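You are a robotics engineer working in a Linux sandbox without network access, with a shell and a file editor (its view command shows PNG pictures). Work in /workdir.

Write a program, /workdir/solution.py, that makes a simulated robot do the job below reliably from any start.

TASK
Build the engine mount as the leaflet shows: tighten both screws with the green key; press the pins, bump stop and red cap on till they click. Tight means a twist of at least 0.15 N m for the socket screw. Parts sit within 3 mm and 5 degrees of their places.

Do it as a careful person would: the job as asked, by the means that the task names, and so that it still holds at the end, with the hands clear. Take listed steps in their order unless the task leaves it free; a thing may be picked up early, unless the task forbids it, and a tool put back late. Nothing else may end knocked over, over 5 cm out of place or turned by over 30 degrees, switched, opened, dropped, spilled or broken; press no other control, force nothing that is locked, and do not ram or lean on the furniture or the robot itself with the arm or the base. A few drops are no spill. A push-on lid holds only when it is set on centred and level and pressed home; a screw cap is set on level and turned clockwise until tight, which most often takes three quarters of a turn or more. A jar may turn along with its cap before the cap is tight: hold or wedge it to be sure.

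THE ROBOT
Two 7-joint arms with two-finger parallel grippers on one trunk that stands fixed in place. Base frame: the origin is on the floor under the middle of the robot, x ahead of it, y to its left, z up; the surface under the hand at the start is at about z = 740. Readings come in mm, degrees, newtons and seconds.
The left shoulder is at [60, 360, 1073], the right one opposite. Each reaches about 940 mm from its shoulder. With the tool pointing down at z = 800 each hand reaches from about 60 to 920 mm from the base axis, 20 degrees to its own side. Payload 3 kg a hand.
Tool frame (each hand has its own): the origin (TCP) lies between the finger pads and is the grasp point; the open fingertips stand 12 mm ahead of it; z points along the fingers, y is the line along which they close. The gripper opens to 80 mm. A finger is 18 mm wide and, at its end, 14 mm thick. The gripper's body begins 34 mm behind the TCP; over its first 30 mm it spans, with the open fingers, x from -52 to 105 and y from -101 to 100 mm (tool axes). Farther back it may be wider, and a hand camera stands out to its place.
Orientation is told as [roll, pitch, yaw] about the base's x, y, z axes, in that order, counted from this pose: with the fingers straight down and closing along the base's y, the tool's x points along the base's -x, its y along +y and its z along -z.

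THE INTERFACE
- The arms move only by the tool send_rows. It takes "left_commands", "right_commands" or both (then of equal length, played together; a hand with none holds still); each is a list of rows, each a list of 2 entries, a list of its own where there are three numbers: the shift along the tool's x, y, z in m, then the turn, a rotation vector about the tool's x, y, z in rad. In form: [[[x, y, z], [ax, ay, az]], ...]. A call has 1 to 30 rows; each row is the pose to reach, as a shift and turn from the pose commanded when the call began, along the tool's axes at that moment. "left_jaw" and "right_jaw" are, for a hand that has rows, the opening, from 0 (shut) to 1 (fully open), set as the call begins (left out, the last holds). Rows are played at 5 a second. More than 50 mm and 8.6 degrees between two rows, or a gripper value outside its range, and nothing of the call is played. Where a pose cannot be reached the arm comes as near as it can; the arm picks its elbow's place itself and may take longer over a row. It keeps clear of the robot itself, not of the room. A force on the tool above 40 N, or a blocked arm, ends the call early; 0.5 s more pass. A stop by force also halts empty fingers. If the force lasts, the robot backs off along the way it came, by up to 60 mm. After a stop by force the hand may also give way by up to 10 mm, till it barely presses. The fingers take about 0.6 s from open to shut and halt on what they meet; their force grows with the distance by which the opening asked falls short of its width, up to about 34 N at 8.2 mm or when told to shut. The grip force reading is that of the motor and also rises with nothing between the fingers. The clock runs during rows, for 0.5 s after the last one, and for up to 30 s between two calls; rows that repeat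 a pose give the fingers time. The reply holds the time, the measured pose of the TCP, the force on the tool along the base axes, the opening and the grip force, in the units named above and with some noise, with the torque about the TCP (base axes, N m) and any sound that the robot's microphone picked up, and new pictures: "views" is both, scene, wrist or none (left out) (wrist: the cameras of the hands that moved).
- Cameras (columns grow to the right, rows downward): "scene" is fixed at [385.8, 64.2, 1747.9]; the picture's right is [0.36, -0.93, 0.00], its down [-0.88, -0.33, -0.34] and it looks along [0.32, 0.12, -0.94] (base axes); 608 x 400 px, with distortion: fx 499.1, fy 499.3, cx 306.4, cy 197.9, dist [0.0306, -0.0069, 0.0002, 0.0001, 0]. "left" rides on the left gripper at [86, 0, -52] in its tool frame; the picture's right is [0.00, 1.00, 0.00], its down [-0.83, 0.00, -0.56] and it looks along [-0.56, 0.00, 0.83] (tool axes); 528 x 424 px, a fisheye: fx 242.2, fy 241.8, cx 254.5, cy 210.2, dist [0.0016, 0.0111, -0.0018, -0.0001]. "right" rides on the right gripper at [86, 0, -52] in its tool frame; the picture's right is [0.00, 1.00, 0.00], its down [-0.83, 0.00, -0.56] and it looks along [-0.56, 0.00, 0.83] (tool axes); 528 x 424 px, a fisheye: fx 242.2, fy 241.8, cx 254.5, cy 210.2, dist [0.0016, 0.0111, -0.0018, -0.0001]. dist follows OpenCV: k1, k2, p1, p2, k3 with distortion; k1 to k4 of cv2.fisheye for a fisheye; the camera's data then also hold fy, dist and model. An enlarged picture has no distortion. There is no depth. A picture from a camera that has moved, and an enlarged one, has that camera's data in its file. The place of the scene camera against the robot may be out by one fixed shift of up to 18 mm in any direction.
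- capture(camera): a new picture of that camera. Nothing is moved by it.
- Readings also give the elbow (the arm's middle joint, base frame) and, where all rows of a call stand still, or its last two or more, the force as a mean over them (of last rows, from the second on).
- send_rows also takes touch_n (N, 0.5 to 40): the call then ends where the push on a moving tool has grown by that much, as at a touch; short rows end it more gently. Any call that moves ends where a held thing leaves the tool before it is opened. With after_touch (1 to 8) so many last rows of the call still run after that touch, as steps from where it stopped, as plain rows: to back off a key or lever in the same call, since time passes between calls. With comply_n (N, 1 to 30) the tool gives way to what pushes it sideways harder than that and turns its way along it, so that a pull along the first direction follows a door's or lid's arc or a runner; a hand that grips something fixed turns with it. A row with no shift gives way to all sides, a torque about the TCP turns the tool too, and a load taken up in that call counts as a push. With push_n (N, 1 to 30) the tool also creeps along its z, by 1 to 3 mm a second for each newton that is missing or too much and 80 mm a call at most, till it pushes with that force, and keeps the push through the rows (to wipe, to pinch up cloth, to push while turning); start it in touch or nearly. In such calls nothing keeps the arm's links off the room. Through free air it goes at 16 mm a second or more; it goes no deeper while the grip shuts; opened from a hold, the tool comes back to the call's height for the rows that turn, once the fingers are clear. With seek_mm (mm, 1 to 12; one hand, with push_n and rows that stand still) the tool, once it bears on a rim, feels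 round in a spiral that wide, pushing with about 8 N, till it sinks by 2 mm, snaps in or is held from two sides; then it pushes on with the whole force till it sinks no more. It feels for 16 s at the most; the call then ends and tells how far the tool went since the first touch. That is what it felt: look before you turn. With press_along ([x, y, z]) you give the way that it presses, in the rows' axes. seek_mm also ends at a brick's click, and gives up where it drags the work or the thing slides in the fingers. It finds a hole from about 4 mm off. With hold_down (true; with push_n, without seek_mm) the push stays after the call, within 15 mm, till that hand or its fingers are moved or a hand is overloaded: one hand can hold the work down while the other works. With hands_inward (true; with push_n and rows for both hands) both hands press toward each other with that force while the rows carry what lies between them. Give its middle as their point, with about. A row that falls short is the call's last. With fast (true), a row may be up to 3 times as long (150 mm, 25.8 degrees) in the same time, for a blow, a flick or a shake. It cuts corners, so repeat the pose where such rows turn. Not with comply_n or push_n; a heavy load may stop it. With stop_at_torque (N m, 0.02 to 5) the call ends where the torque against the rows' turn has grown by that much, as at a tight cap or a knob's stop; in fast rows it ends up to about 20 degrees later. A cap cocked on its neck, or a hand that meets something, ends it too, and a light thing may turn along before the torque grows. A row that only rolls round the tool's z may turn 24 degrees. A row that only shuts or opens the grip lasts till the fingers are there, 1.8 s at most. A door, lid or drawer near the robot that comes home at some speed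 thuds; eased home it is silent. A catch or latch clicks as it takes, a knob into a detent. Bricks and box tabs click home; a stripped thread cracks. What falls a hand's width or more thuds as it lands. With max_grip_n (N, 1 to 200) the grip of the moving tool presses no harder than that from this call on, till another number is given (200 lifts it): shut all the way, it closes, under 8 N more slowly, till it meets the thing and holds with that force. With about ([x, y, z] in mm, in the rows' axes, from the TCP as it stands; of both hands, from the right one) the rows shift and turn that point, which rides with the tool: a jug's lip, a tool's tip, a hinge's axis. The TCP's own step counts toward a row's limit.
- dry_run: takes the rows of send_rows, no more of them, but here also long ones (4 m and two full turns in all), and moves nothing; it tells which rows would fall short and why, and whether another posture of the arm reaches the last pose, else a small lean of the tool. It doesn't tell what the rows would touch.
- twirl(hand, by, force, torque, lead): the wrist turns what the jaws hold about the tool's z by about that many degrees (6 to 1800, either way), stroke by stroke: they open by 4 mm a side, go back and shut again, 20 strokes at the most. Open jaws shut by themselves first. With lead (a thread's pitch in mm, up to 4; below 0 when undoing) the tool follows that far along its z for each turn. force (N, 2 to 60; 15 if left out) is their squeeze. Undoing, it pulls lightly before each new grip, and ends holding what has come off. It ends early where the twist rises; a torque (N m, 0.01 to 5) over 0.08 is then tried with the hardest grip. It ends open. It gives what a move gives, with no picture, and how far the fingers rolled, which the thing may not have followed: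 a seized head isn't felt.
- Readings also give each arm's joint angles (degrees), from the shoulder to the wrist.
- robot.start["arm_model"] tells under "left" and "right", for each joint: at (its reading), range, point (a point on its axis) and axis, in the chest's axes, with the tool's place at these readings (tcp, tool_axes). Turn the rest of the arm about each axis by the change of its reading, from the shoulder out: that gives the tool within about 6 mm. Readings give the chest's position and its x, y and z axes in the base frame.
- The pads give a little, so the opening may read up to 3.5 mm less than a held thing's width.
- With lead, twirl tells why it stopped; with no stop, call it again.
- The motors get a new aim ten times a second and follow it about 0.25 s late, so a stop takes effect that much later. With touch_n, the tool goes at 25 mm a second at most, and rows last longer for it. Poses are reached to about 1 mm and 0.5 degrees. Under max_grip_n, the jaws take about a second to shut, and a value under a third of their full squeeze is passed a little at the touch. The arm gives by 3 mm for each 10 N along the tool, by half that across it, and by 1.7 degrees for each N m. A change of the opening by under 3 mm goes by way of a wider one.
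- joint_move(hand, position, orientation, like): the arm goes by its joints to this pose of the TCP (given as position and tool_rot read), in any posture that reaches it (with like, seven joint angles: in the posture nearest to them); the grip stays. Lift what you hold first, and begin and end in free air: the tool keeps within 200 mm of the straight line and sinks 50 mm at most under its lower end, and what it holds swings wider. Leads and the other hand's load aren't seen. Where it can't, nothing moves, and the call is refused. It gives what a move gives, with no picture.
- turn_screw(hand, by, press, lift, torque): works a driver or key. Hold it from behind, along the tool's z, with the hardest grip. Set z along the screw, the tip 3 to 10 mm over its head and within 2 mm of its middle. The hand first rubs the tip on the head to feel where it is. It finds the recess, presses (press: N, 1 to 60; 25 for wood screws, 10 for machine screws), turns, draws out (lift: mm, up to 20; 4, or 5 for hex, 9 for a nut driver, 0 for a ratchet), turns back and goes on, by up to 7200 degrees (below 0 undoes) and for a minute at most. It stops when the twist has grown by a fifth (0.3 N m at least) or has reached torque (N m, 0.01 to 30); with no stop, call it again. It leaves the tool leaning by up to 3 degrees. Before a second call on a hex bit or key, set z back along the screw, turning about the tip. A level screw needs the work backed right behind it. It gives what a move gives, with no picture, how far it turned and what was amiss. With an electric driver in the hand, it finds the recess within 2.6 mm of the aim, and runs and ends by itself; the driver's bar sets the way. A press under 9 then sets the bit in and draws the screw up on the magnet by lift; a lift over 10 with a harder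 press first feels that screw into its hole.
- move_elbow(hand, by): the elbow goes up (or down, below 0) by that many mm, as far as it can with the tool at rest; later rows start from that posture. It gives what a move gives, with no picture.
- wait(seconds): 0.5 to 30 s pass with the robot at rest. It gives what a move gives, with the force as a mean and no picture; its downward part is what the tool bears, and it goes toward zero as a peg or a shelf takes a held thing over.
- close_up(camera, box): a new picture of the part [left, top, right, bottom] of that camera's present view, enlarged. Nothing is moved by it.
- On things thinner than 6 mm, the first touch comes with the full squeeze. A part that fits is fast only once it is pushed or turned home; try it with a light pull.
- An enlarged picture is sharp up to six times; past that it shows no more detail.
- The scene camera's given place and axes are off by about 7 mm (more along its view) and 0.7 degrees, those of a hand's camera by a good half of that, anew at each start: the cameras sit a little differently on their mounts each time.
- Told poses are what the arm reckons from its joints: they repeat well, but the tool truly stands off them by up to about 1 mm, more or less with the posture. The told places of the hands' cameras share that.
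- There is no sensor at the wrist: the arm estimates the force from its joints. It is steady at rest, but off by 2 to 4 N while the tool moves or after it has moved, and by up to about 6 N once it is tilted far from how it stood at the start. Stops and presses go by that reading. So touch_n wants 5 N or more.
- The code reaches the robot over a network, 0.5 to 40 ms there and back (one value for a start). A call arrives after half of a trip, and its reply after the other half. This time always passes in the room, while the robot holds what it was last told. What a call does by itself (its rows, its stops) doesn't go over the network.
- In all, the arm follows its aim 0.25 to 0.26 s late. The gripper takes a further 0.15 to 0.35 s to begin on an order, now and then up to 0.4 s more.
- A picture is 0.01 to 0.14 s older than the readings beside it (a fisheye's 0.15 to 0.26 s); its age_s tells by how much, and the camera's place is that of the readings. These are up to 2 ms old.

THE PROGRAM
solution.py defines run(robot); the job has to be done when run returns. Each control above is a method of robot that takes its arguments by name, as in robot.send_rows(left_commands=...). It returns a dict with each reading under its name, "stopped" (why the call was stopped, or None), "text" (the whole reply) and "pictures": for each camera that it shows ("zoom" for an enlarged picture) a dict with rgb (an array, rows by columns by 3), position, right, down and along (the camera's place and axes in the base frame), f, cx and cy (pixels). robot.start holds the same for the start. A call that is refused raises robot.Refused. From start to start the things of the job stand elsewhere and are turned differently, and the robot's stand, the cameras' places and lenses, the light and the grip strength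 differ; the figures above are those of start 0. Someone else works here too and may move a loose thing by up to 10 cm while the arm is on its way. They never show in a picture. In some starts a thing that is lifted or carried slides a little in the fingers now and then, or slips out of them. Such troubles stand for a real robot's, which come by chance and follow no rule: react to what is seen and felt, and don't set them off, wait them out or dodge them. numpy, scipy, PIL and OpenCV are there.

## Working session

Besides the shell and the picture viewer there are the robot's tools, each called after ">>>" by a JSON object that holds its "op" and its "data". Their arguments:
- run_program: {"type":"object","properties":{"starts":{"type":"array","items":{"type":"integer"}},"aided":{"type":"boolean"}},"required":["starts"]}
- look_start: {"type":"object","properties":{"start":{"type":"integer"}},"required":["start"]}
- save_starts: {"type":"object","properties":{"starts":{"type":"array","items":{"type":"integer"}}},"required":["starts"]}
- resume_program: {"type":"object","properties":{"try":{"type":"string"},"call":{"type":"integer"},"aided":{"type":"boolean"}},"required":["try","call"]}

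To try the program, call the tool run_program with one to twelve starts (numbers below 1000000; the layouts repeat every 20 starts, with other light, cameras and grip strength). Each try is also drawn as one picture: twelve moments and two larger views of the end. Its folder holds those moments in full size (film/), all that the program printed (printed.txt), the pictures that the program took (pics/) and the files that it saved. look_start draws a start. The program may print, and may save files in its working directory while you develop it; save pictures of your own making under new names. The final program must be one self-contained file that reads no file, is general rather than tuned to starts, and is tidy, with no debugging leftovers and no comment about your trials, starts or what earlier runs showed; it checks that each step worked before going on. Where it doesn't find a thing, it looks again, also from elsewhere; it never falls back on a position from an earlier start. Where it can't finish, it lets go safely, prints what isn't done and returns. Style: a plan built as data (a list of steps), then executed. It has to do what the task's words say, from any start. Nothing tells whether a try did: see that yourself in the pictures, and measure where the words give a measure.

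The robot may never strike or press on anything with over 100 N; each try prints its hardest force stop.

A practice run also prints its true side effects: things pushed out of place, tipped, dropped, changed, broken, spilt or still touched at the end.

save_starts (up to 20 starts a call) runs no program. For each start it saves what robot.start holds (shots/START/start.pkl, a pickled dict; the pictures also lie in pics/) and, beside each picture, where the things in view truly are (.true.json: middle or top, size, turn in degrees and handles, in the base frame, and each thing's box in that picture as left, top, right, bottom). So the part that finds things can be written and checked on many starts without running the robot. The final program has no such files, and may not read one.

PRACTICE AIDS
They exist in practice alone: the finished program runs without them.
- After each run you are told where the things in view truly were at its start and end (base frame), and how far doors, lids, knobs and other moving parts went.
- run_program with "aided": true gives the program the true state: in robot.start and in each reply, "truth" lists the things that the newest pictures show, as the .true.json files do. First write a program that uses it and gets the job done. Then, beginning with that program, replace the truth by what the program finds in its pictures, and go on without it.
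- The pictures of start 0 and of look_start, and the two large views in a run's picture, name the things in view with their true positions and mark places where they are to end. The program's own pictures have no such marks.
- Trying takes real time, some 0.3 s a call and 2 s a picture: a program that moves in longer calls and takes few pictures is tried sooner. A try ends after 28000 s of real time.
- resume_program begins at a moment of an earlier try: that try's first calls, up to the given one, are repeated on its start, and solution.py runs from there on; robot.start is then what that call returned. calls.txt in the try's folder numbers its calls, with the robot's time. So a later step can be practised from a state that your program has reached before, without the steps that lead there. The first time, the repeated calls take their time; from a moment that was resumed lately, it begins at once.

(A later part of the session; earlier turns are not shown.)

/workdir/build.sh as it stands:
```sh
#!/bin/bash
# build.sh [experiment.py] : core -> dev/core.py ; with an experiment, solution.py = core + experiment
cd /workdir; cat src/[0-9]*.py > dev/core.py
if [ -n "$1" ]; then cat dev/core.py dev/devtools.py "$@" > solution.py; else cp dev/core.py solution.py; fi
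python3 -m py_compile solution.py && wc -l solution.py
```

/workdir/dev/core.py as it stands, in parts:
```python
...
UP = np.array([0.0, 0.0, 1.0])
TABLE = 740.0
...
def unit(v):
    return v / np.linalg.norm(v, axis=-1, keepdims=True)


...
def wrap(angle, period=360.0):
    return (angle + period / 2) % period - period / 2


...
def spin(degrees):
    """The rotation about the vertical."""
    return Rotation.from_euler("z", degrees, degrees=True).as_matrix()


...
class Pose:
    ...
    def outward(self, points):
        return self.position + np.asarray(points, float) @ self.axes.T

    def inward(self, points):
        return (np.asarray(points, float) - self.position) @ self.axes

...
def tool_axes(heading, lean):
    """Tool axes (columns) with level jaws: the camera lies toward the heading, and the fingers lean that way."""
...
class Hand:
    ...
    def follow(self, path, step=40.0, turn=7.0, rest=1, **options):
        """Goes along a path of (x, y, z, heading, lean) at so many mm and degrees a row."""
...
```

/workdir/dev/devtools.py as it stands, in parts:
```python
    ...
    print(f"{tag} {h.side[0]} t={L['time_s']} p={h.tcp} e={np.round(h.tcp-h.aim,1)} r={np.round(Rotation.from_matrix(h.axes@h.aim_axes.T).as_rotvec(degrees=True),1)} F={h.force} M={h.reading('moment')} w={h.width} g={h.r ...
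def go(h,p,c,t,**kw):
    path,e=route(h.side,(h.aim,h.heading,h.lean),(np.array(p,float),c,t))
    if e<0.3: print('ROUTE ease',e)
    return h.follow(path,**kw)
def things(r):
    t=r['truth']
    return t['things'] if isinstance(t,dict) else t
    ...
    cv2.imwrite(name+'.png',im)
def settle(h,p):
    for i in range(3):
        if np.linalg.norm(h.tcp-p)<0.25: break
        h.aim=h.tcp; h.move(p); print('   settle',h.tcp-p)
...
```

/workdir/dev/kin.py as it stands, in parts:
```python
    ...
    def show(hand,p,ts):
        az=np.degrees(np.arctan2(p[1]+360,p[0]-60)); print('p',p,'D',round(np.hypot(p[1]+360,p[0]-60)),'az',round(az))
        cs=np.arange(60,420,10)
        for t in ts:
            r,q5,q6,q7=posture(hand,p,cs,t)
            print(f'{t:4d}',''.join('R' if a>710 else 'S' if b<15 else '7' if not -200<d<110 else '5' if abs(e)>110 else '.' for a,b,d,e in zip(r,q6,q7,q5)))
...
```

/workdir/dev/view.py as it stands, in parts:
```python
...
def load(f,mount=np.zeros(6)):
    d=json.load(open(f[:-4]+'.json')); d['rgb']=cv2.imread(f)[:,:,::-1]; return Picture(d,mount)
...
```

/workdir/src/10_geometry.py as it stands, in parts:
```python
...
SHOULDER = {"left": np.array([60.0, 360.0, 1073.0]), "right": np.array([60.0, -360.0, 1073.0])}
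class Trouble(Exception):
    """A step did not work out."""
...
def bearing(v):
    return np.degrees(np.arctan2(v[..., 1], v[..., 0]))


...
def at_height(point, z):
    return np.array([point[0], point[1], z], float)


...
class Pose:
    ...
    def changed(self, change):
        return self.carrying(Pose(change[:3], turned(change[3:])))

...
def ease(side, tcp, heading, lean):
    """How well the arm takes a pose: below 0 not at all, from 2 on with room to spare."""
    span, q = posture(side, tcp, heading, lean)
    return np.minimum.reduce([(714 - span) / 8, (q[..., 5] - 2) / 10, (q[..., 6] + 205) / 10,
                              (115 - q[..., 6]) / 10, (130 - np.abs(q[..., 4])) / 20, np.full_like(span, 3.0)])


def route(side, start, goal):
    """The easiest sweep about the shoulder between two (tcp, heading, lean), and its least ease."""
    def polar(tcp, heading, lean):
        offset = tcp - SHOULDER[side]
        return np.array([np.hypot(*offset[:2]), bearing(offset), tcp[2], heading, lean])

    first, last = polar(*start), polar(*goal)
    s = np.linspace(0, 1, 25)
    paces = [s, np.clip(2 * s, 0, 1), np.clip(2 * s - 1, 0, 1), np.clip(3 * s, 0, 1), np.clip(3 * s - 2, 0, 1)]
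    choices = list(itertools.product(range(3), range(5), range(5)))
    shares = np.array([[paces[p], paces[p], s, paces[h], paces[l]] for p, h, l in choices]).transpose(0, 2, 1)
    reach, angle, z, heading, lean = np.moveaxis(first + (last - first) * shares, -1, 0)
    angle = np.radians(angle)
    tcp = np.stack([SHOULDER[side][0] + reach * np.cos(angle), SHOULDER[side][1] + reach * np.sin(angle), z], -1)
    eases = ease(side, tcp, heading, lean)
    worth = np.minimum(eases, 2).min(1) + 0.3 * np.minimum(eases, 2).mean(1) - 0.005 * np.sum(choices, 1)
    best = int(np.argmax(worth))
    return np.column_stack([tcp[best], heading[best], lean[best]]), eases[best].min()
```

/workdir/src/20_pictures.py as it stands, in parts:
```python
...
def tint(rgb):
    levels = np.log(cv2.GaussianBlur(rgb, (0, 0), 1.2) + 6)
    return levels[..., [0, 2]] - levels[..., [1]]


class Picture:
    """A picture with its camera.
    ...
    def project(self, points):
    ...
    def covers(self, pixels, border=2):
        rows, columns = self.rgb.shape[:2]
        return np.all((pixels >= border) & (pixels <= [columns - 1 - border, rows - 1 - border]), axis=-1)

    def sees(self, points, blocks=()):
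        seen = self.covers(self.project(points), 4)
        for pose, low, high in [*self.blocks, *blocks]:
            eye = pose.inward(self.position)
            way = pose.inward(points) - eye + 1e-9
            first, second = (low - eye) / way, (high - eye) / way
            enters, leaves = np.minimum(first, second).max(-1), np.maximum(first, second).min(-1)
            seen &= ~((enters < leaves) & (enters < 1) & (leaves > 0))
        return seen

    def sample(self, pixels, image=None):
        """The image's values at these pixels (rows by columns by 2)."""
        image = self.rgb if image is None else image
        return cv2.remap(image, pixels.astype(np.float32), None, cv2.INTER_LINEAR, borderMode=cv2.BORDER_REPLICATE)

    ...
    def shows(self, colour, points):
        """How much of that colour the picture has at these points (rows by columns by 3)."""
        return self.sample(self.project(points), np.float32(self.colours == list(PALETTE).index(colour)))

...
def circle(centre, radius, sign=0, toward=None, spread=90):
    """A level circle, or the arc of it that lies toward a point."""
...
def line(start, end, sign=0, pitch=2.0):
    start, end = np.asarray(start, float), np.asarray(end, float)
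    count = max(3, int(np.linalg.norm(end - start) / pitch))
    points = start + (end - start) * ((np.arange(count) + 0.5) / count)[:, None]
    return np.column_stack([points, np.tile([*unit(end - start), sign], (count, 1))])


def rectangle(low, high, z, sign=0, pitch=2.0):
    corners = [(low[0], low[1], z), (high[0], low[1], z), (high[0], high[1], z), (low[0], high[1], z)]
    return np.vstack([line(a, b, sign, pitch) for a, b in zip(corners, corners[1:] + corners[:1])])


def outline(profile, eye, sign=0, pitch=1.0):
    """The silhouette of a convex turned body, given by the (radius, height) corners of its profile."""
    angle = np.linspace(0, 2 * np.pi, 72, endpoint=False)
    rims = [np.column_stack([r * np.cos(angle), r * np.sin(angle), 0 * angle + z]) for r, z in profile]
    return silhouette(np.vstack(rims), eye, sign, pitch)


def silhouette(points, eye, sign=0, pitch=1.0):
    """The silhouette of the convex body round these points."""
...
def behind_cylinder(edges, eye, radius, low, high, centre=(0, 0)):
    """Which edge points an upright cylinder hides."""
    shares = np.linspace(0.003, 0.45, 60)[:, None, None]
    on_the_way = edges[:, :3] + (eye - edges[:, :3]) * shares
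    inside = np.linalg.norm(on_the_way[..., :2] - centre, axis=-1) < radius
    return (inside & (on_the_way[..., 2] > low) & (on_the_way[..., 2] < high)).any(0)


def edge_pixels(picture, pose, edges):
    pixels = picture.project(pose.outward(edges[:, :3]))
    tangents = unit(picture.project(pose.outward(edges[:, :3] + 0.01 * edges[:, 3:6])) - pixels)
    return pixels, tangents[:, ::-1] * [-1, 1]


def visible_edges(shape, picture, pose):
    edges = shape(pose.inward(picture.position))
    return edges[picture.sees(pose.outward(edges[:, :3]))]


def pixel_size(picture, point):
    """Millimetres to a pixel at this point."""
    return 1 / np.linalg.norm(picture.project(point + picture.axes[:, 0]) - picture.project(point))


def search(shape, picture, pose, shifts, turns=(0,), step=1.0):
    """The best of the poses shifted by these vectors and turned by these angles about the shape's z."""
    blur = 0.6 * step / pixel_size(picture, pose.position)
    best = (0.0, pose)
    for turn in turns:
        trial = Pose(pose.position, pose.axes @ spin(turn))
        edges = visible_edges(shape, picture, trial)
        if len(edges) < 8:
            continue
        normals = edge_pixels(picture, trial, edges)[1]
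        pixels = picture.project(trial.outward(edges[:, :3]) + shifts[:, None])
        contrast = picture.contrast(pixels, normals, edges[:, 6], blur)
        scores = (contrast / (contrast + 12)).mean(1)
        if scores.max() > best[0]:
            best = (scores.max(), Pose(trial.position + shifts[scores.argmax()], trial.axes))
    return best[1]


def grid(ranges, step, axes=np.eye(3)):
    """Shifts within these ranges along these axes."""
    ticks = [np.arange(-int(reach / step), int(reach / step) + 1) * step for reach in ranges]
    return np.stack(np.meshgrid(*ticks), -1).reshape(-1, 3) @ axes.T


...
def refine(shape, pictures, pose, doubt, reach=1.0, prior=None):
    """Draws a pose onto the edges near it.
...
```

View /workdir/tmp/a.png

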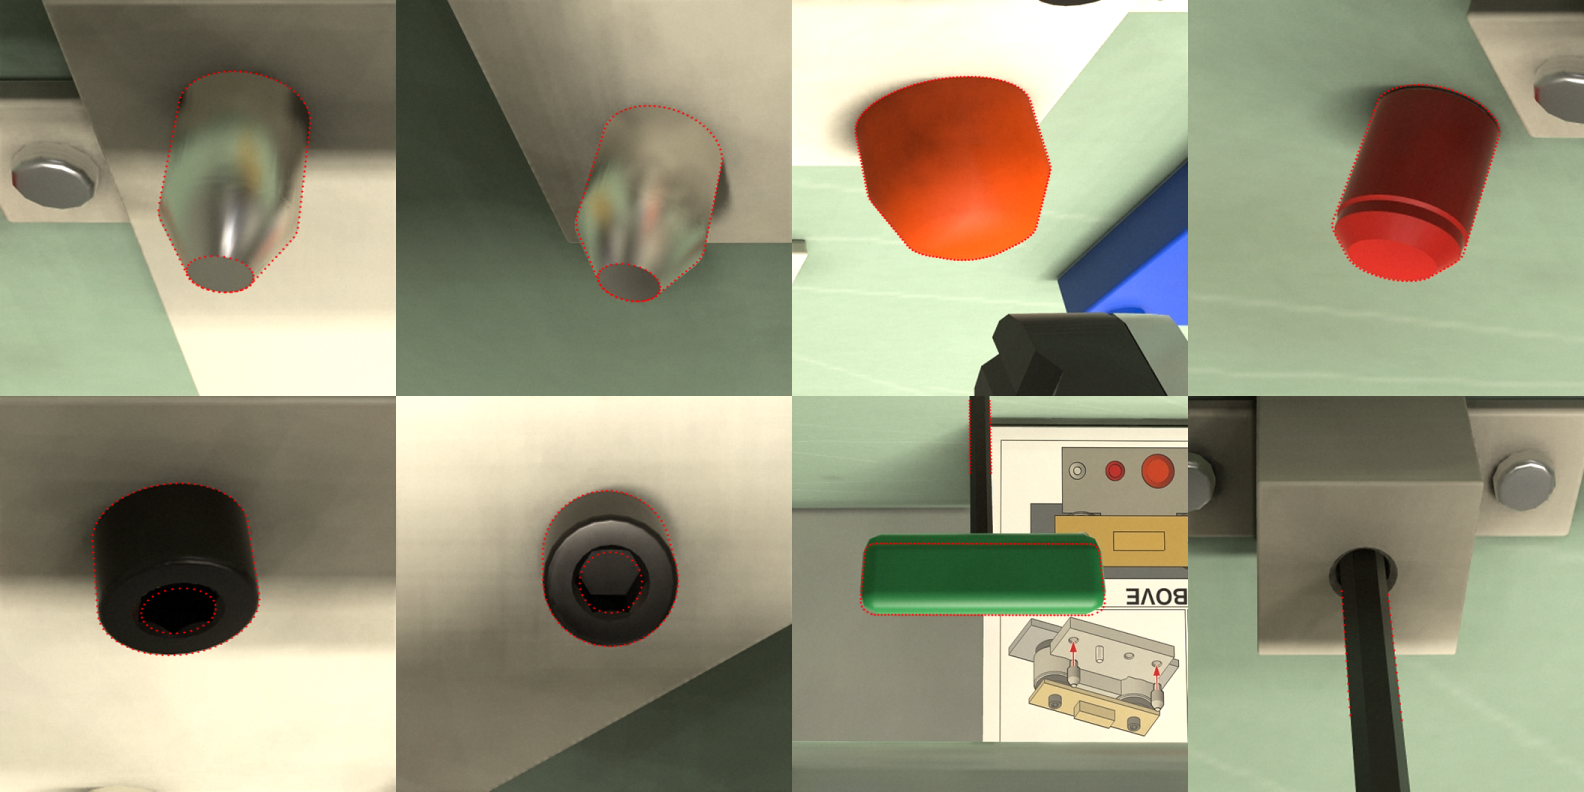

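```bash
cd /workdir && cat > src/30_shapes.py <<'E'


# ---------------------------------------------------------------- the things
# Each thing has its origin in the middle of the face that it rests on; x runs across a long thing, y along it.

POSTS = np.array([[0, 45, 0], [0, -45, 0]], float)
POST_TOP = 72.0
BOLTS = np.array([[x, y, 13.3] for x in (-43, 43) for y in (-106, 106)], float)
TRAY_HOLES = np.array([[x, y, 16] for x in (-24, 24) for y in (-44, 0, 44)], float)
PIN_HOLES = np.array([[-53, 48, 13], [-53, -48, 13]], float)
STOP_HOLE = np.array([-53, 16, 13], float)
STUD = np.array([-53, -18, 13], float)
STAND_TOP = 28.0
HANDLE = 87.0


def round_shape(radius, sign=0):
    return lambda eye: circle((0, 0, 0), radius, sign)


def fixture_shape(eye):
    return np.vstack([circle(bolt, 2.2, 1) for bolt in BOLTS])


def tray_shape(eye):
    return rectangle((-40, -60), (40, 60), 16)


def stand_shape(eye):
    return rectangle((-16, -16), (16, 16), STAND_TOP, pitch=1.0)


def post_shape(eye):
    return np.vstack([circle((0, 0, 0), 6.0), circle((0, 0, 0), 4.25)])


def stud_shape(eye):
    return circle((0, 0, 0), 3.5)


def ring_shape(eye):
    return np.vstack([outline([(19, 0), (20, 1), (20, 9), (19, 10)], eye, 1), circle((0, 0, 10), 8.3)])


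def bush_shape(eye):
    rim = outline([(13.1, 0), (14, 0.9), (14, 31.1), (13.1, 32)], eye, pitch=1.5)
    return np.vstack([circle((0, 0, 32), 12.7, 1), circle((0, 0, 32), 9.2, -1), rim[rim[:, 2] < 30]])


def arm_shape(eye):
    deck = [line((-71, -60, 13), (-22, -60, 13)), line((-22, 60, 13), (-71, 60, 13)), line((-71, 60, 13), (-71, -60, 13))]
    deck = np.vstack(deck + [circle(hole, 5.1) for hole in (*PIN_HOLES, STOP_HOLE)])
    for post in POSTS:
        deck = deck[~behind_cylinder(deck, eye, 22.5, 0, 32, post[:2])]
    return np.vstack([deck] + [circle(post + 32 * UP, radius) for post in POSTS for radius in (16, 21)])


def plate_shape(eye):
    corners = np.array(list(itertools.product((-19, 19), (-66, 66), (0, 5))), float)
    return np.vstack([silhouette(corners, eye, pitch=2.0)] + [circle(post + 5 * UP, 5.0) for post in POSTS])


def screw_shape(eye):
    return np.vstack([outline([(6.5, 0), (6.5, 7.6), (6.1, 8)], eye, 1, 0.5), circle((0, 0, 8), 3.7, 1)])


def pin_shape(eye):
    return np.vstack([outline([(6.5, 0), (6.5, 12.7), (3, 19)], eye, 0, 0.7), circle((0, 0, 19), 3.0)])


def stop_shape(eye):
    return outline([(13, 0), (13, 10.5), (9, 18.7), (5, 20.8)], eye)


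def cap_shape(eye):
    return outline([(7, 0), (7.5, 0.5), (7.5, 18.2), (5, 21)], eye, 0, 0.7)


def key_shape(eye):
    corners = np.array(list(itertools.product((-6, 6), (-32, 32), (HANDLE - 6, HANDLE + 6))))
    rounding = 3 * unit(np.array(list(itertools.product((-1, -0.4, 0, 0.4, 1), repeat=3))) + 1e-9)
    hexagon = [(3.35 * np.sin(angle), 3.35 * np.cos(angle)) for angle in np.radians(range(0, 360, 60))]
    shaft = silhouette(np.array([(*corner, z) for corner in hexagon for z in (0, HANDLE)]), eye, 1, 0.7)
    shaft = shaft[~behind_cylinder(shaft, eye, 14, HANDLE - 10, HANDLE + 10) & (shaft[:, 2] < HANDLE - 12)]
    return np.vstack([silhouette((corners[:, None] + rounding).reshape(-1, 3), eye, 0, 1.5), shaft])


@dataclass
class Body:
    """An upright prism: a rectangle of these half sizes, grown by a radius. Its top's colour helps to find it."""
    top: float
    half: tuple = (0, 0)
    radius: float = 0
    centre: tuple = (0, 0)
    colour: str = None
    hole: float = 0
    low: float = 0

    def distance(self, points):
        beyond = np.abs(points[..., :2] - self.centre) - self.half
        return np.linalg.norm(np.maximum(beyond, 0), axis=-1) + np.minimum(beyond.max(-1), 0) - self.radius


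@dataclass(eq=False)
class Kind:
    """period: the turn after which it looks the same (0 if round); grips: the width between the fingers for each
    heading against its x; tip: how high above its origin the fingertips hold it; peg: what stands out below."""
    name: str
    shape: object
    bodies: list
    period: int = 0
    grips: dict = None
    tip: float = 0
    peg: float = 0
    leans: tuple = tuple(range(-10, 50, 5))

    @property
    def height(self):
        return max(body.top for body in self.bodies)

    @property
    def radius(self):
        return max(np.linalg.norm(np.abs(body.centre) + body.half) + body.radius for body in self.bodies)


FIXTURE = Kind("fixture", fixture_shape, [
    Body(12, (52, 115)), Body(20, (42, 85)), Body(20, (22, 97)),
    *(Body(12, (4, 112), centre=(x, 0), colour="blue") for x in (-47, 47)),
    *(Body(12, (48, 7), centre=(0, y), colour="blue") for y in (-106, 106)),
    *(Body(POST_TOP, radius=7, centre=post[:2]) for post in POSTS)], 180)
TRAY = Kind("tray", tray_shape, [Body(16, (40, 60), colour="grey"), Body(6, (12, 82))], 180)
STAND = Kind("key stand", stand_shape, [Body(STAND_TOP, (16, 16)), Body(6, (12, 38))], 180)
KEY = Kind("key", key_shape, [Body(96, (6, 32), 3, colour="green", low=78), Body(78, radius=3.5)], 180,
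           {0: 70, 180: 70}, tip=73, leans=(-20, -25, -30, -35, -40))
RING = Kind("ring", ring_shape, [Body(10, radius=20, colour="grey", hole=8)], 0, {0: 40}, tip=2)
BUSH = Kind("bush", bush_shape, [Body(32, radius=14, colour="grey", hole=7)], 0, {0: 28}, tip=14)
ARM = Kind("cast arm", arm_shape, [
    *(Body(32, radius=22, centre=post[:2], colour="grey", hole=15) for post in POSTS), Body(28, (10, 24)),
    Body(13, (24.5, 60), centre=(-46.5, 0), colour="grey"), Body(13, (12, 30), centre=(-20, 0)),
    Body(29, radius=4, centre=STUD[:2])], 360, {0: 69, 180: 69}, tip=21, leans=tuple(range(-20, 25, 5)))
PLATE = Kind("plate", plate_shape, [Body(5, (19, 66), colour="yellow"), Body(17, (7, 20))], 180,
             {0: 40, 90: 14, 180: 40, 270: 14}, tip=6.5)
SCREW = Kind("screw", screw_shape, [Body(8, radius=6.5)], 0, {0: 13}, tip=1.5, peg=12)
PIN = Kind("pin", pin_shape, [Body(19, radius=6.5)], 0, {0: 13}, tip=3, peg=10)
STOP = Kind("bump stop", stop_shape, [Body(15, radius=13, colour="orange"), Body(21, radius=9)], 0, {0: 26},
            tip=2, peg=10)
CAP = Kind("cap", cap_shape, [Body(15, radius=7.5, colour="red"), Body(21, radius=7.5)], 0, {0: 15}, tip=8)


@dataclass(eq=False)
class Thing:
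    kind: Kind
    pose: Pose

    def clearance(self, points):
        """How far these points keep from it; a gap above it counts threefold."""
        local = self.pose.inward(points)
        return np.min([np.maximum(body.distance(local), 3 * (local[..., 2] - body.top))
                       for body in self.kind.bodies], axis=0)

    def blocks(self, margin=0.0):
        """Its bodies as boxes."""
        spans = [(body, np.add(body.half, body.radius + margin)) for body in self.kind.bodies]
        return [(self.pose, np.append(body.centre - span, body.low - margin), np.append(body.centre + span, body.top + margin))
                for body, span in spans]

    def frame(self, margin):
        """The corners of the box round it."""
        return np.vstack([pose.outward(list(itertools.product(*zip(low, high)))) for pose, low, high in self.blocks(margin)])
E
cat > src/50_survey.py <<'E'


# ---------------------------------------------------------------- finding things on the table

CELL = 1.5
CELLS = np.stack(np.meshgrid(np.arange(530, 1010, CELL), np.arange(-690, 690, CELL), [TABLE], indexing="ij"), -1)[:, :, 0]


def cell_of(points):
    """Row and column of the table's cell under each point."""
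    index = np.round((points[..., :2] - CELLS[0, 0, :2]) / CELL).astype(int)
    return tuple(np.moveaxis(np.clip(index, 0, np.array(CELLS.shape[:2]) - 1), -1, 0))


def colour_map(pictures, colour, height):
    """For each cell, the share of the pictures that show this colour at this height above it."""
    points = CELLS + height * UP
    seen = [picture.sees(points) for picture in pictures]
    shown = sum(picture.shows(colour, points) * mask for picture, mask in zip(pictures, seen))
    return np.float32(shown / np.maximum(sum(seen), 1))


def candidates(kind, pictures, least, base=0.0):
    """Poses at which the pictures have the colours of this kind, with other colours round it; the best first."""
    reach = int((kind.radius + 10) / CELL)
    offsets = CELL * np.stack(np.mgrid[-reach:reach + 1, -reach:reach + 1], -1)
    layers = {}
    for body in kind.bodies:
        if body.colour:
            layers.setdefault((body.colour, base + body.top), []).append(body)
    maps = {layer: colour_map(pictures, *layer) for layer in layers}
    best, best_yaw = np.zeros(CELLS.shape[:2]), np.zeros(CELLS.shape[:2])
    for yaw in range(0, max(kind.period, 1), 5):
        local = offsets @ spin(yaw)[:2, :2]
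        gap = np.min([body.distance(local) for body in kind.bodies], axis=0)
        score = 0
        for layer, bodies in layers.items():
            inside = np.any([(body.distance(local) < -0.5) & (np.linalg.norm(local - body.centre, axis=-1) >= body.hole)
                             for body in bodies], axis=0)
            around = (gap > 2) & (np.min([body.distance(local) for body in bodies], axis=0) < 8)
            score += cv2.filter2D(maps[layer], -1, inside / inside.sum() - around / around.sum()) / len(layers)
        best_yaw[score > best] = yaw
        best = np.maximum(best, score)
    poses = []
    while best.max() > least and len(poses) < 12:
        cell = np.unravel_index(best.argmax(), best.shape)
        poses.append((Pose(CELLS[cell] + base * UP, spin(wrap(best_yaw[cell], kind.period or 360))), best[cell]))
        best[np.linalg.norm(CELLS - CELLS[cell], axis=-1) < max(kind.radius, 15)] = 0
    return poses


def fit_standing(kind, pictures, pose, reach=3.0):
    """The pose of an upright thing near this one, at the same height, and the share of its edges that show."""
    nearest = min(pictures, key=lambda picture: (not picture.sees(pose.position[None])[0],
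                                                 np.linalg.norm(picture.position - pose.position)))
    turns = np.arange(-4.5, 5, 1.5) if kind.period else (0,)
    step = max(0.6, pixel_size(nearest, pose.position))
    pose = search(kind.shape, nearest, pose, grid([reach, reach, 0], step), turns, 1.3 * step)
    return refine(kind.shape, pictures, pose, [3, 3, 0, 0, 0, 3 if kind.period else 0], 2 * step)


def clutter_map(pictures, things):
    """Heights of what stands on the table besides these things, and where the bare table shows.

    Its height is not known: it counts as 50 mm high, or as a board that leans back if it runs out of view.
    """
    blocks = [block for thing in things for block in thing.blocks(4)]
    seen = [picture.sees(CELLS, blocks) for picture in pictures]
    bare = np.any([mask & (picture.shows("table", CELLS) > 0.5) for picture, mask in zip(pictures, seen)], axis=0)
    taken = ndimage.binary_opening(np.any(seen, axis=0) & ~bare, iterations=2)
    taken &= np.logical_or.accumulate(ndimage.binary_opening(bare, iterations=5), axis=0)
    board = np.logical_and.accumulate(~ndimage.binary_opening(bare, iterations=3)[::-1], axis=0)[::-1]
    board &= np.logical_or.accumulate(board & taken, axis=0)
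    heights = np.where(board, 1.7 * CELL * np.cumsum(board, axis=0), 50 * taken)
    return ndimage.maximum_filter(heights, 5), bare
E
./build.sh; cd dev; cat > t6.py <<'E'
from view import *
import time
def pics(d):
    T={s:np.median([tint(np.float32(x['rgb'])).reshape(-1,2) for q,k,x in d['survey'] if q==s and k=='zoom'],axis=(0,1)) for s in ('left','right')}
    out=[]
    for s,k,x in d['survey']:
        if k!='zoom': continue
        p=Picture(x,d['mount'][s],table_tint=T[s]); p.sees0=p.sees
        tool=Pose(np.array([700,x['position'][1],1010.]),tool_axes(180,0)); half=40
        boxes=[((-10, half - 1.2, -7), (10, half + 15, 12.5)), ((-11.5, half + 7, -34), (11.5, half + 26, -5)),((-20, 0, -100), (20, 103, -32))]
        p.blocks=[(tool, *np.sort(np.array(box) * [1, way, 1], axis=0)) for box in boxes for way in (1, -1)]
        out.append(p)
    return out
if __name__=='__main__':
  N={'fixture':'foot','key':'key','ring':'ring','bush':'bush','cast arm':'arm','plate':'plate','cap':'cap','tray':'xx'}
  for st in map(int,sys.argv[1:]):
    d=pickle.load(open(f'/workdir/runs/009_start{st}/data.pkl','rb')); P=pics(d); t0=time.time()
    for kind in (FIXTURE,TRAY,KEY,ARM,PLATE,RING,BUSH,CAP):
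        T=[np.array(t['centre']) for t in d['truth'] if N[kind.name] in t['name']]+([d['foot']+[-80,-225,0]] if kind is TRAY else [])+([d['foot']] if kind is FIXTURE else [])
        L=[]
        for pose,sc in candidates(kind,P,0.35,4 if kind is KEY else 0):
            q,ok=fit_standing(kind,P,pose); c=q.outward([-24.5,0,0]) if kind is ARM else q.position
            e=min(np.linalg.norm((c-t)[:2]) for t in T)
            L.append(f"{sc:.2f}/{ok:.2f}"+(f"[{e:.1f}]" if e<8 else ''))
        print(st,kind.name,*L[:9])
    print('time',time.time()-t0)
E
python3 t6.py 0 5
```

```text
708 solution.py
0 fixture 0.86/0.80[1.4]
0 tray 0.90/0.81[0.6] 0.80/0.46 0.67/0.69 0.67/0.37 0.64/0.26 0.60/0.22 0.58/0.15 0.55/0.39 0.52/0.36
0 key 0.65/0.36[2.0] 0.42/0.22 0.39/0.14
0 cast arm 0.94/0.78[1.5] 0.62/0.23 0.57/0.20 0.51/0.01 0.49/0.16 0.49/0.18 0.47/0.13 0.41/0.11 0.41/0.04
0 plate 0.96/0.79[0.7] 0.38/0.29 0.36/0.18
0 ring 0.98/0.83[0.5] 0.94/0.60[0.6] 0.93/0.90[0.7] 0.92/0.74[1.4] 0.52/0.17 0.52/0.13 0.50/0.10 0.49/0.14 0.47/0.14
0 bush 0.88/0.69[0.5] 0.81/0.60[1.0] 0.68/0.15 0.62/0.18 0.62/0.13 0.57/0.10 0.56/0.15 0.55/0.10 0.54/0.16
0 cap 0.87/0.75[0.3] 0.70/0.40 0.65/0.40 0.64/0.33 0.58/0.38 0.55/0.25 0.40/0.36 0.36/0.11
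time 18.966582536697388
5 fixture 0.89/0.88[1.8]
5 tray 0.87/0.60[1.6] 0.76/0.49 0.72/0.65 0.70/0.47 0.66/0.46 0.65/0.20 0.61/0.24 0.53/0.22 0.53/0.15
5 key 0.60/0.45[2.2] 0.43/0.10
5 cast arm 0.97/0.72[1.4] 0.60/0.21 0.56/0.17 0.52/0.13 0.48/0.11 0.47/0.24 0.46/0.14 0.43/0.17 0.41/0.21
5 plate 0.96/0.70[0.4] 0.39/0.15 0.36/0.23 0.35/0.21
5 ring 0.92/0.57[0.4] 0.90/0.58[2.0] 0.90/0.50[2.9] 0.88/0.55[1.9] 0.48/0.11 0.46/0.19 0.46/0.09 0.45/0.13 0.45/0.10
5 bush 0.86/0.43[1.5] 0.70/0.45[1.2] 0.64/0.19 0.61/0.08 0.59/0.15 0.58/0.11 0.54/0.10 0.53/0.17 0.52/0.11
5 cap 0.82/0.53[2.7] 0.53/0.22 0.45/0.36 0.40/0.31
time 19.01636004447937
```

```bash
cd /workdir && python3 - <<'E'
s=open('src/10_geometry.py').read()
a=s.index('def route(')
s=s[:a]+'''def route(side, start, goal, loaded):
    """The easiest sweep about the shoulder between two (x, y, z, heading, lean); a loaded hand keeps its lean."""
    def polar(stance):
        offset = stance[:3] - SHOULDER[side]
        return np.array([np.hypot(*offset[:2]), bearing(offset), stance[2], stance[3] - bearing(offset), stance[4]])

    first, last = polar(np.asarray(start, float)), polar(np.asarray(goal, float))
    corners = [np.linspace(first, last, 4)]
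    for reach in (first[0], last[0], *range(560, 830, 30)):
        for lean in (first[4], last[4]) + (() if loaded else (0, 10, -10)):
            corners.append(np.linspace(first, last, 4))
            corners[-1][1:3, 0], corners[-1][1:3, 3], corners[-1][1:3, 4] = reach, (first[3], last[3]), lean
    corners = np.array(corners)
    shares = np.linspace(0, 1, 13)[1:, None]
    paths = np.concatenate([corners[:, [i]] + shares * (corners[:, [i + 1]] - corners[:, [i]]) for i in range(3)], 1)
    reach, angle, z, heading, lean = np.moveaxis(paths, -1, 0)
    x, y = SHOULDER[side][:2, None, None] + reach * [np.cos(np.radians(angle)), np.sin(np.radians(angle))]
    eases = np.minimum(ease(side, np.stack([x, y, z], -1), heading + angle, lean), 1.5)
    detour = np.abs(np.diff(corners, axis=1)).sum(1) @ [0.0005, 0, 0, 0, 0.002]
    best = int(np.argmax(eases.min(1) + 0.3 * eases.mean(1) - detour))
    return np.stack([x, y, z, heading + angle, lean], -1)[best]
'''
open('src/10_geometry.py','w').write(s)

s=open('src/20_pictures.py').read()
a=s.index('    def sees('); b=s.index('    def sample(')
s=s[:a]+'''    def sees(self, points, blocks=()):
        seen = self.covers(self.project(points), 4)
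        for pose, low, high in [*self.blocks, *blocks]:
            eye = pose.inward(self.position)
            way = (pose.inward(points[seen]) - eye + 1e-9).T
            first, second = (low - eye)[:, None] / way, (high - eye)[:, None] / way
            enters, leaves = np.minimum(first, second).max(0), np.maximum(first, second).min(0)
            seen[seen] = ~((enters < leaves) & (enters < 1) & (leaves > 0))
        return seen

'''+s[b:]
a=s.index('def search('); b=s.index('def grid(')
s=s[:a]+'''def search(shape, picture, poses, shifts, step=1.0):
    """The best of these poses, each shifted by these vectors."""
    blur = 0.6 * step / pixel_size(picture, poses[0].position)
    best = (0.0, poses[len(poses) // 2])
    for trial in poses:
        edges = visible_edges(shape, picture, trial)
        if len(edges) < 8:
            continue
        normals = edge_pixels(picture, trial, edges)[1]
        pixels = picture.project(trial.outward(edges[:, :3]) + shifts[:, None])
        contrast = picture.contrast(pixels, normals, edges[:, 6], blur)
        scores = (contrast / (contrast + 12)).mean(1)
        if scores.max() > best[0]:
            best = (scores.max(), Pose(trial.position + shifts[scores.argmax()], trial.axes))
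    return best[1]


'''+s[b:]
open('src/20_pictures.py','w').write(s)
s=open('src/10_geometry.py').read()
s=s.replace('''    @property
    def yaw(self):''','''    def spun(self, degrees):
        return Pose(self.position, self.axes @ spin(degrees))

    def at(self, point):
        """The pose of a point of this frame."""
        return Pose(self.outward(point), self.axes)

    @property
    def yaw(self):''')
open('src/10_geometry.py','w').write(s)
s=open('src/50_survey.py').read()
s=s.replace("pose = search(kind.shape, nearest, pose, grid([reach, reach, 0], step), turns, 1.3 * step)","pose = search(kind.shape, nearest, [pose.spun(turn) for turn in turns], grid([reach, reach, 0], step), 1.3 * step)")
s+='''

def fit_camera(pictures, fixture):
    """The correction of a camera's mount with which the fixture's bolts agree in all its pictures."""
    marks = []
    for picture in pictures:
        if picture.sees(fixture.outward(BOLTS)).all():
            poses = [fixture.spun(turn) for turn in (-1.5, 0, 1.5)]
            pose = search(fixture_shape, picture, poses, grid([18, 18, 9], 1.5), 1.5)
            for bolt in BOLTS:
                head = search(round_shape(2.2, 1), picture, [pose.at(bolt)], grid([4, 4, 0], 0.5), 0.7)
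                head, share = refine(round_shape(2.2, 1), [picture], head, [2, 2, 0, 0, 0, 0], 0.8)
                if share > 0.7:
                    marks.append((dict(picture.data, rgb=[]), bolt, picture.project(head.position)))
    if len(marks) < 14:
        raise Trouble("the fixture's bolts don't show")

    def misses(guess):
        pose = fixture.changed(np.array([*guess[6:8], 0, 0, 0, guess[8]]))
        gaps = [Picture(data, guess[:6]).project(pose.outward(bolt)) - pixel for data, bolt, pixel in marks]
        return np.concatenate([*gaps, 0.5 * guess[3:6]])

    best = least_squares(misses, np.zeros(9), loss="cauchy", f_scale=0.7)
    note("camera", len(marks), best.x, np.median(np.abs(best.fun)))
    return best.x[:6]
'''
open('src/50_survey.py','w').write(s)
E
cat > src/45_plan.py <<'E'


# ---------------------------------------------------------------- choosing how to hold things

HEADINGS = np.arange(-90.0, 480.0, 10.0)


def hand_points(opening):
    """Points on the hand's underside, in the tool's frame."""
    half = opening / 2
    finger = [(x, half + y, z) for x in (-8.8, -4.4, 0, 4.4, 8.8) for z, back in ((12, 14), (3, 14.5), (-6, 15))
              for y in np.linspace(0, back, 4)]
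    finger += [(x, half + y, z) for x in (-10, -5, 0, 5, 10) for y, z in ((18, -11), (22, -17), (26, -22))]
    palm = [(x, y, z) for x, z in ((0, -34), (9, -34), (19, -34), (25, -42), (31, -50), (32, -65), (32, -85))
            for y in np.arange(2, 104, 5)]
    box = [(x, y, z) for x, z in ((-28, -41), (-36, -41), (-44, -41), (-53, -41), (-53, -55), (-53, -70), (-53, -85))
           for y in (2, 8, 14, 21)]
    camera = [(x, y, z) for x, z in ((42, -62), (54, -60), (66, -57), (76, -52), (87, -46), (97, -56), (106, -68))
              for y in (3, 9, 16)]
    wrist = [(55 * np.cos(angle), 55 * np.sin(angle), z) for angle in np.linspace(0.1, 3.0, 12) for z in (-100, -130)]
    one_side = np.array(finger + palm + [(-x, y, z) for x, y, z in palm if x] + box + camera + wrist)
    return np.vstack([one_side, one_side * [1, -1, 1]])


def hold_height(kind, lean):
    """How high the TCP stands above the origin of a held thing."""
    if kind is KEY:
        return HANDLE
    return kind.tip + 12 * np.cos(np.radians(lean)) + 8.8 * abs(np.sin(np.radians(lean)))


def travel_height(kind, lean):
    """The TCP's height at which a held thing passes over all others."""
    return TABLE + 110 + max(hold_height(kind, lean) + kind.peg, 30)


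@dataclass
class Bench:
    """What stands on the table."""
    things: list
    clutter: np.ndarray = None
    bare: np.ndarray = None

    def clearance(self, points, without=()):
        """How far these points keep from everything; a gap above something counts threefold."""
        room = 3 * (points[..., 2] - TABLE - self.clutter[cell_of(points)])
        for thing in self.things:
            if thing not in without:
                near = ((np.linalg.norm(points[..., :2] - thing.pose.position[:2], axis=-1) < thing.kind.radius + 15)
                        & (points[..., 2] < thing.pose.position[2] + thing.kind.height + 5))
                room[near] = np.minimum(room[near], thing.clearance(points[near]))
        return room


@dataclass
class Stance:
    """A way to hold a thing at a place, and its worth: from 0 (barely possible) to 1 (with room to spare)."""
    side: str
    lean: float
    turn: float
    heading: float
    worth: float


def stances(bench, kind, pose, play, without=(), period=360):
    """For each hand, lean and grip, the best heading to hold this kind at this pose, with so much play a finger."""
    best = {}
    for lean, (turn, width) in itertools.product(kind.leans, kind.grips.items()):
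        headings = pose.yaw + turn + period * np.arange(-4, 5) if kind.period else HEADINGS
        tcp = pose.position + hold_height(kind, lean) * UP
        column = np.linspace(tcp, at_height(tcp, travel_height(kind, lean)), 3)[:, None]
        for side, shoulder in SHOULDER.items():
            comfort = ease(side, column, headings, lean).min(0)
            within = (comfort > 0.2) & (tcp[1] * np.sign(shoulder[1]) > -260)
            if not within.any():
                continue
            points = tcp + hand_points(width + 2 * play) @ tool_axes(headings[within], lean).transpose(0, 2, 1)
            room = bench.clearance(points, without).min(1)
            merits = np.array([np.minimum((comfort[within] - 0.2) / 1.6, 1), np.minimum((room - 1.5) / 4.5, 1)])
            worth = np.where(merits.min(0) > 0, 0.7 * merits.min(0) + 0.3 * merits.mean(0), 0)
            liking = worth + 0.01 * comfort[within] + 0.002 * np.minimum(room, 15)
            if worth.max() > 0:
                best[side, lean, turn] = Stance(side, lean, turn, headings[within][liking.argmax()], worth[liking.argmax()])
    return best


def best_transfer(picks, places):
    """The worth of the best pair of stances with the same hand, lean and grip, and that pair."""
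    pairs = [(picks[key], places[key]) for key in picks if key in places]
    rated = [(min(pick.worth, place.worth) + 0.2 * (pick.worth + place.worth) - 0.006 * abs(pick.lean - 20), pick, place)
             for pick, place in pairs]
    return max(rated, key=lambda entry: entry[0], default=(-1, None, None))
E
cat >> dev/devtools.py <<'E'
E
python3 - <<'E'
s=open('/workdir/dev/devtools.py').read()
a=s.index('def go('); b=s.index('def things(')
s=s[:a]+'''def go(h,p,c,t,**kw):
    return h.follow(route(h.side,[*h.aim,h.heading,h.lean],[*p,c,t],False),**kw)
'''+s[b:]
a=s.index('def settle(')
s=s[:a]
open('/workdir/dev/devtools.py','w').write(s)
E
cat > src/05_note.py <<'E'
E
rm src/05_note.py; ./build.sh; cd dev; cat > t7.py <<'E'
from view import *
import re,time
def layout(st):
    T={}
    for f in glob.glob(f'/workdir/shots/{st}/pics/*.true.json')+glob.glob(f'/workdir/shots/{st}/*.true.json'):
        j=json.load(open(f)); j=j['things'] if isinstance(j,dict) else j
        for t in j: T[t['name'],tuple(t.get('centre',t.get('middle')))]=t
    return list(T.values())
def bench_of(st):
    T=layout(st); get=lambda n:[t for t in T if n in t['name']]
    if get('bump'): f=np.array(get('bump')[0]['centre'])+[56,181,0]
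    else: f=np.array(get('foot')[0]['centre'])
    f[2]=740; F=Pose(f)
    th=[Thing(FIXTURE,F),Thing(TRAY,F.at([-80,-225,0])),Thing(STAND,F.at([40,-220,0])),Thing(KEY,F.at([40,-220,4]))]
    th+=[Thing(k,F.at([x,y,16])) for k,x,y in ((SCREW,-104,-181),(SCREW,-104,-225),(PIN,-104,-269),(PIN,-56,-225),(STOP,-56,-181))]
    for n,k in (('ring',RING),('bush',BUSH),('arm',ARM),('plate',PLATE),('cap',CAP)):
        for t in get(n):
            p=Pose(at_height(t['centre'],740),spin(t['yaw']+90))
            th.append(Thing(k,p.at([24.5,0,0]) if k is ARM else p))
    cl=np.zeros(CELLS.shape[:2]); cl[(CELLS[...,1]>f[1]+400)&(CELLS[...,0]>640)]=50
    cl=np.maximum(cl,1.7*(CELLS[...,0]-945))
    return Bench(th,cl),F
if __name__=='__main__':
  for st in map(int,sys.argv[1:]):
    b,F=bench_of(st); done=set(); out=[]
    P=[(RING,POSTS[0]+20*UP),(RING,POSTS[1]+20*UP),(BUSH,POSTS[0]+30*UP),(BUSH,POSTS[1]+30*UP),(ARM,30*UP),(RING,POSTS[0]+62*UP),(RING,POSTS[1]+62*UP),(PLATE,72*UP),(SCREW,POSTS[0]+77*UP),(SCREW,POSTS[1]+77*UP),(PIN,PIN_HOLES[0]+30*UP),(PIN,PIN_HOLES[1]+30*UP),(STOP,STOP_HOLE+30*UP),(CAP,STUD+30*UP)]
    t0=time.time()
    for k,g in P:
        goal=F.at(g); up={ARM:22,RING:4 if g[2]<30 else 0}.get(k,0)
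        pl=stances(b,k,goal.at(up*UP),1.5,period=k.period)
        C=[t for t in b.things if t.kind is k and t not in done]
        if not C: out.append(k.name[:4]+':missing'); continue
        R=[(best_transfer(pk,pl),t,pk) for t in C for pk in [stances(b,k,t.pose,4,[t])]]
        (w,a,c),t,pk=max(R,key=lambda r:r[0][0]+.001*bool(r[2]))
        out.append(f"{k.name[-4:]}:{a.side[0]}{a.lean}/{w:.1f}" if a else f"{k.name[-4:]}:{'STAGE' if pk and pl else 'NOPICK' if pl else 'NOPLACE'}{t.pose.position[:2].astype(int)}")
        t.pose=goal; done.add(t)
    print(st,*out,round(time.time()-t0))
E
nproc; for s in $(seq 0 19); do echo $s; done | xargs -P 4 -n 5 python3 t7.py | sort -n
```

```text
834 solution.py
2
0 ring:l25/1.4 ring:l25/1.4 bush:l20/1.4 bush:l20/1.4  arm:l20/0.7 ring:l20/1.4 ring:l20/1.4 late:l20/1.4 crew:l20/1.0 crew:r35/0.9 pin:r20/1.4 pin:r15/1.4 stop:l30/0.7 cap:r30/1.1 14
1 ring:r25/1.4 ring:r25/1.4 bush:r20/1.4 bush:NOPICK[ 906 -114]  arm:r10/0.7 ring:r20/1.4 ring:r20/1.4 late:r20/1.4 crew:r20/1.0 crew:r20/1.0 pin:r20/1.4 pin:r15/1.4 stop:r20/1.0 cap:r20/1.2 14
2 ring:r25/1.4 ring:r25/1.4 bush:r25/1.4 bush:r40/0.5  arm:r20/0.7 ring:r20/1.4 ring:r20/1.4 late:r20/1.4 crew:r20/1.0 crew:r20/1.0 pin:r20/1.4 pin:r15/1.4 stop:r20/1.0 cap:r20/1.2 13
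3 ring:l25/1.4 ring:r35/1.0 bush:l25/1.4 bush:STAGE[713 327]  arm:r20/0.7 ring:l20/1.4 ring:l45/0.7 late:r20/1.4 crew:r35/0.9 crew:r20/1.0 pin:r20/1.4 pin:r15/1.4 stop:r20/1.0 cap:r20/1.2 11
4 ring:r25/1.4 ring:r25/1.4 bush:r20/1.4 bush:STAGE[863  43]  arm:r20/0.7 ring:r20/1.4 ring:NOPICK[862 -19] late:r20/1.4 crew:r20/1.0 crew:r20/1.0 pin:r20/1.4 pin:r15/1.4 stop:r20/1.0 cap:r20/1.2 9
5 ring:r25/1.4 ring:r25/1.4 bush:r20/1.4 bush:r35/1.1  arm:r20/0.7 ring:l30/1.3 ring:STAGE[810 145] late:r20/1.4 crew:r30/0.9 crew:r20/1.0 pin:r20/1.4 pin:r15/1.4 stop:r20/1.0 cap:NOPICK[ 900 -329] 12
6 ring:l25/1.4 ring:l45/1.1 bush:l20/1.4 bush:l30/1.3  arm:l20/0.7 ring:l20/1.4 ring:l30/1.3 late:r20/1.4 crew:l30/0.9 crew:r30/0.9 pin:r20/1.4 pin:r15/1.4 stop:r20/1.0 cap:r30/1.1 12
7 ring:r25/1.4 ring:r40/0.8 bush:r20/1.4 bush:STAGE[859 187]  arm:r20/0.7 ring:l30/1.3 ring:STAGE[891  70] late:r20/1.4 crew:r30/0.9 crew:r20/1.0 pin:r20/1.4 pin:r15/1.4 stop:r20/1.0 cap:NOPICK[753 -46] 11
8 ring:r25/1.4 ring:r25/1.4 bush:r20/1.4 bush:r40/1.1  arm:r20/0.7 ring:r20/1.4 ring:STAGE[831 183] late:r20/1.4 crew:r30/0.9 crew:r20/1.0 pin:r20/1.4 pin:r15/1.4 stop:r20/1.0 cap:r20/1.2 13
9 ring:l25/1.4 ring:r25/1.4 bush:r25/1.4 bush:l40/0.2  arm:r10/0.7 ring:l20/1.4 ring:r20/1.4 late:r20/1.4 crew:r35/0.9 crew:r20/1.0 pin:r20/1.4 pin:r15/1.4 stop:r20/1.0 cap:r20/1.2 13
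10 ring:r25/1.4 ring:r25/1.4 bush:r20/1.4 bush:STAGE[849 164]  arm:r20/0.7 ring:l30/1.3 ring:NOPICK[ 739 -124] late:r20/1.4 crew:r30/0.9 crew:r20/1.0 pin:r20/1.4 pin:r15/1.4 stop:r20/1.0 cap:r35/0.8 13
11 ring:l25/1.4 ring:l45/1.1 bush:l20/1.4 bush:r20/1.4  arm:r20/0.7 ring:l20/1.4 ring:l30/1.3 late:r20/1.4 crew:l30/0.9 crew:r30/0.9 pin:r20/1.4 pin:r15/1.4 stop:r20/1.0 cap:l15/0.9 12
12 ring:l25/1.4 ring:r25/1.4 bush:l20/1.4 bush:r20/1.4  arm:r20/0.7 ring:l20/1.4 ring:l30/1.3 late:r20/1.4 crew:l30/0.9 crew:r30/0.9 pin:r20/1.4 pin:r15/1.4 stop:r20/1.0 cap:l30/0.4 12
13 ring:r25/1.4 ring:r25/1.4 bush:r25/1.4 bush:STAGE[812 245]  arm:r20/0.7 ring:l30/1.3 ring:STAGE[892  94] late:r20/1.4 crew:r30/0.9 crew:r20/1.0 pin:r20/1.4 pin:r15/1.4 stop:r20/1.0 cap:r20/1.2 11
14 ring:r45/0.4 ring:r40/0.6 bush:r40/1.0 bush:r25/1.4  arm:NOPLACE[ 698 -120] ring:l40/0.7 ring:STAGE[913 201] late:r30/1.3 crew:r45/0.5 crew:r45/0.9 pin:r20/1.4 pin:r15/1.4 stop:r25/0.8 cap:r30/1.1 9
15 ring:l25/1.4 ring:r25/1.4 bush:l20/1.4 bush:l30/1.3  arm:r20/0.7 ring:l20/1.4 ring:l30/1.3 late:r20/1.4 crew:l30/0.9 crew:r30/0.9 pin:r20/1.4 pin:r15/1.4 stop:r20/1.0 cap:r20/1.2 12
16 ring:r25/1.4 ring:r25/1.4 bush:r20/1.4 bush:r20/1.4  arm:r20/0.7 ring:l30/1.3 ring:STAGE[915 171] late:r20/1.4 crew:r30/0.9 crew:r20/1.0 pin:r20/1.4 pin:r15/1.4 stop:r20/1.0 cap:r20/1.2 12
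17 ring:r25/1.4 ring:STAGE[828 158] bush:r20/1.4 bush:r20/1.4  arm:r15/0.7 ring:l30/1.3 ring:NOPICK[926 260] late:r20/1.4 crew:r30/0.9 crew:r20/1.0 pin:r20/1.4 pin:r15/1.4 stop:r20/1.0 cap:r20/1.2 11
18 ring:l25/1.4 ring:r25/1.4 bush:l20/1.4 bush:NOPICK[814 389]  arm:r20/0.7 ring:l20/1.4 ring:l30/1.3 late:r20/1.4 crew:l30/0.9 crew:r30/0.9 pin:r20/1.4 pin:r15/1.4 stop:r20/1.0 cap:r20/1.2 12
19 ring:l25/1.4 ring:l25/1.4 bush:l20/1.4 bush:NOPICK[876 432]  arm:l20/0.7 ring:l20/1.4 ring:l20/1.4 late:l20/1.4 crew:l20/1.0 crew:r35/0.9 pin:r20/1.4 pin:r15/1.4 stop:l30/0.7 cap:l10/1.2 12
```

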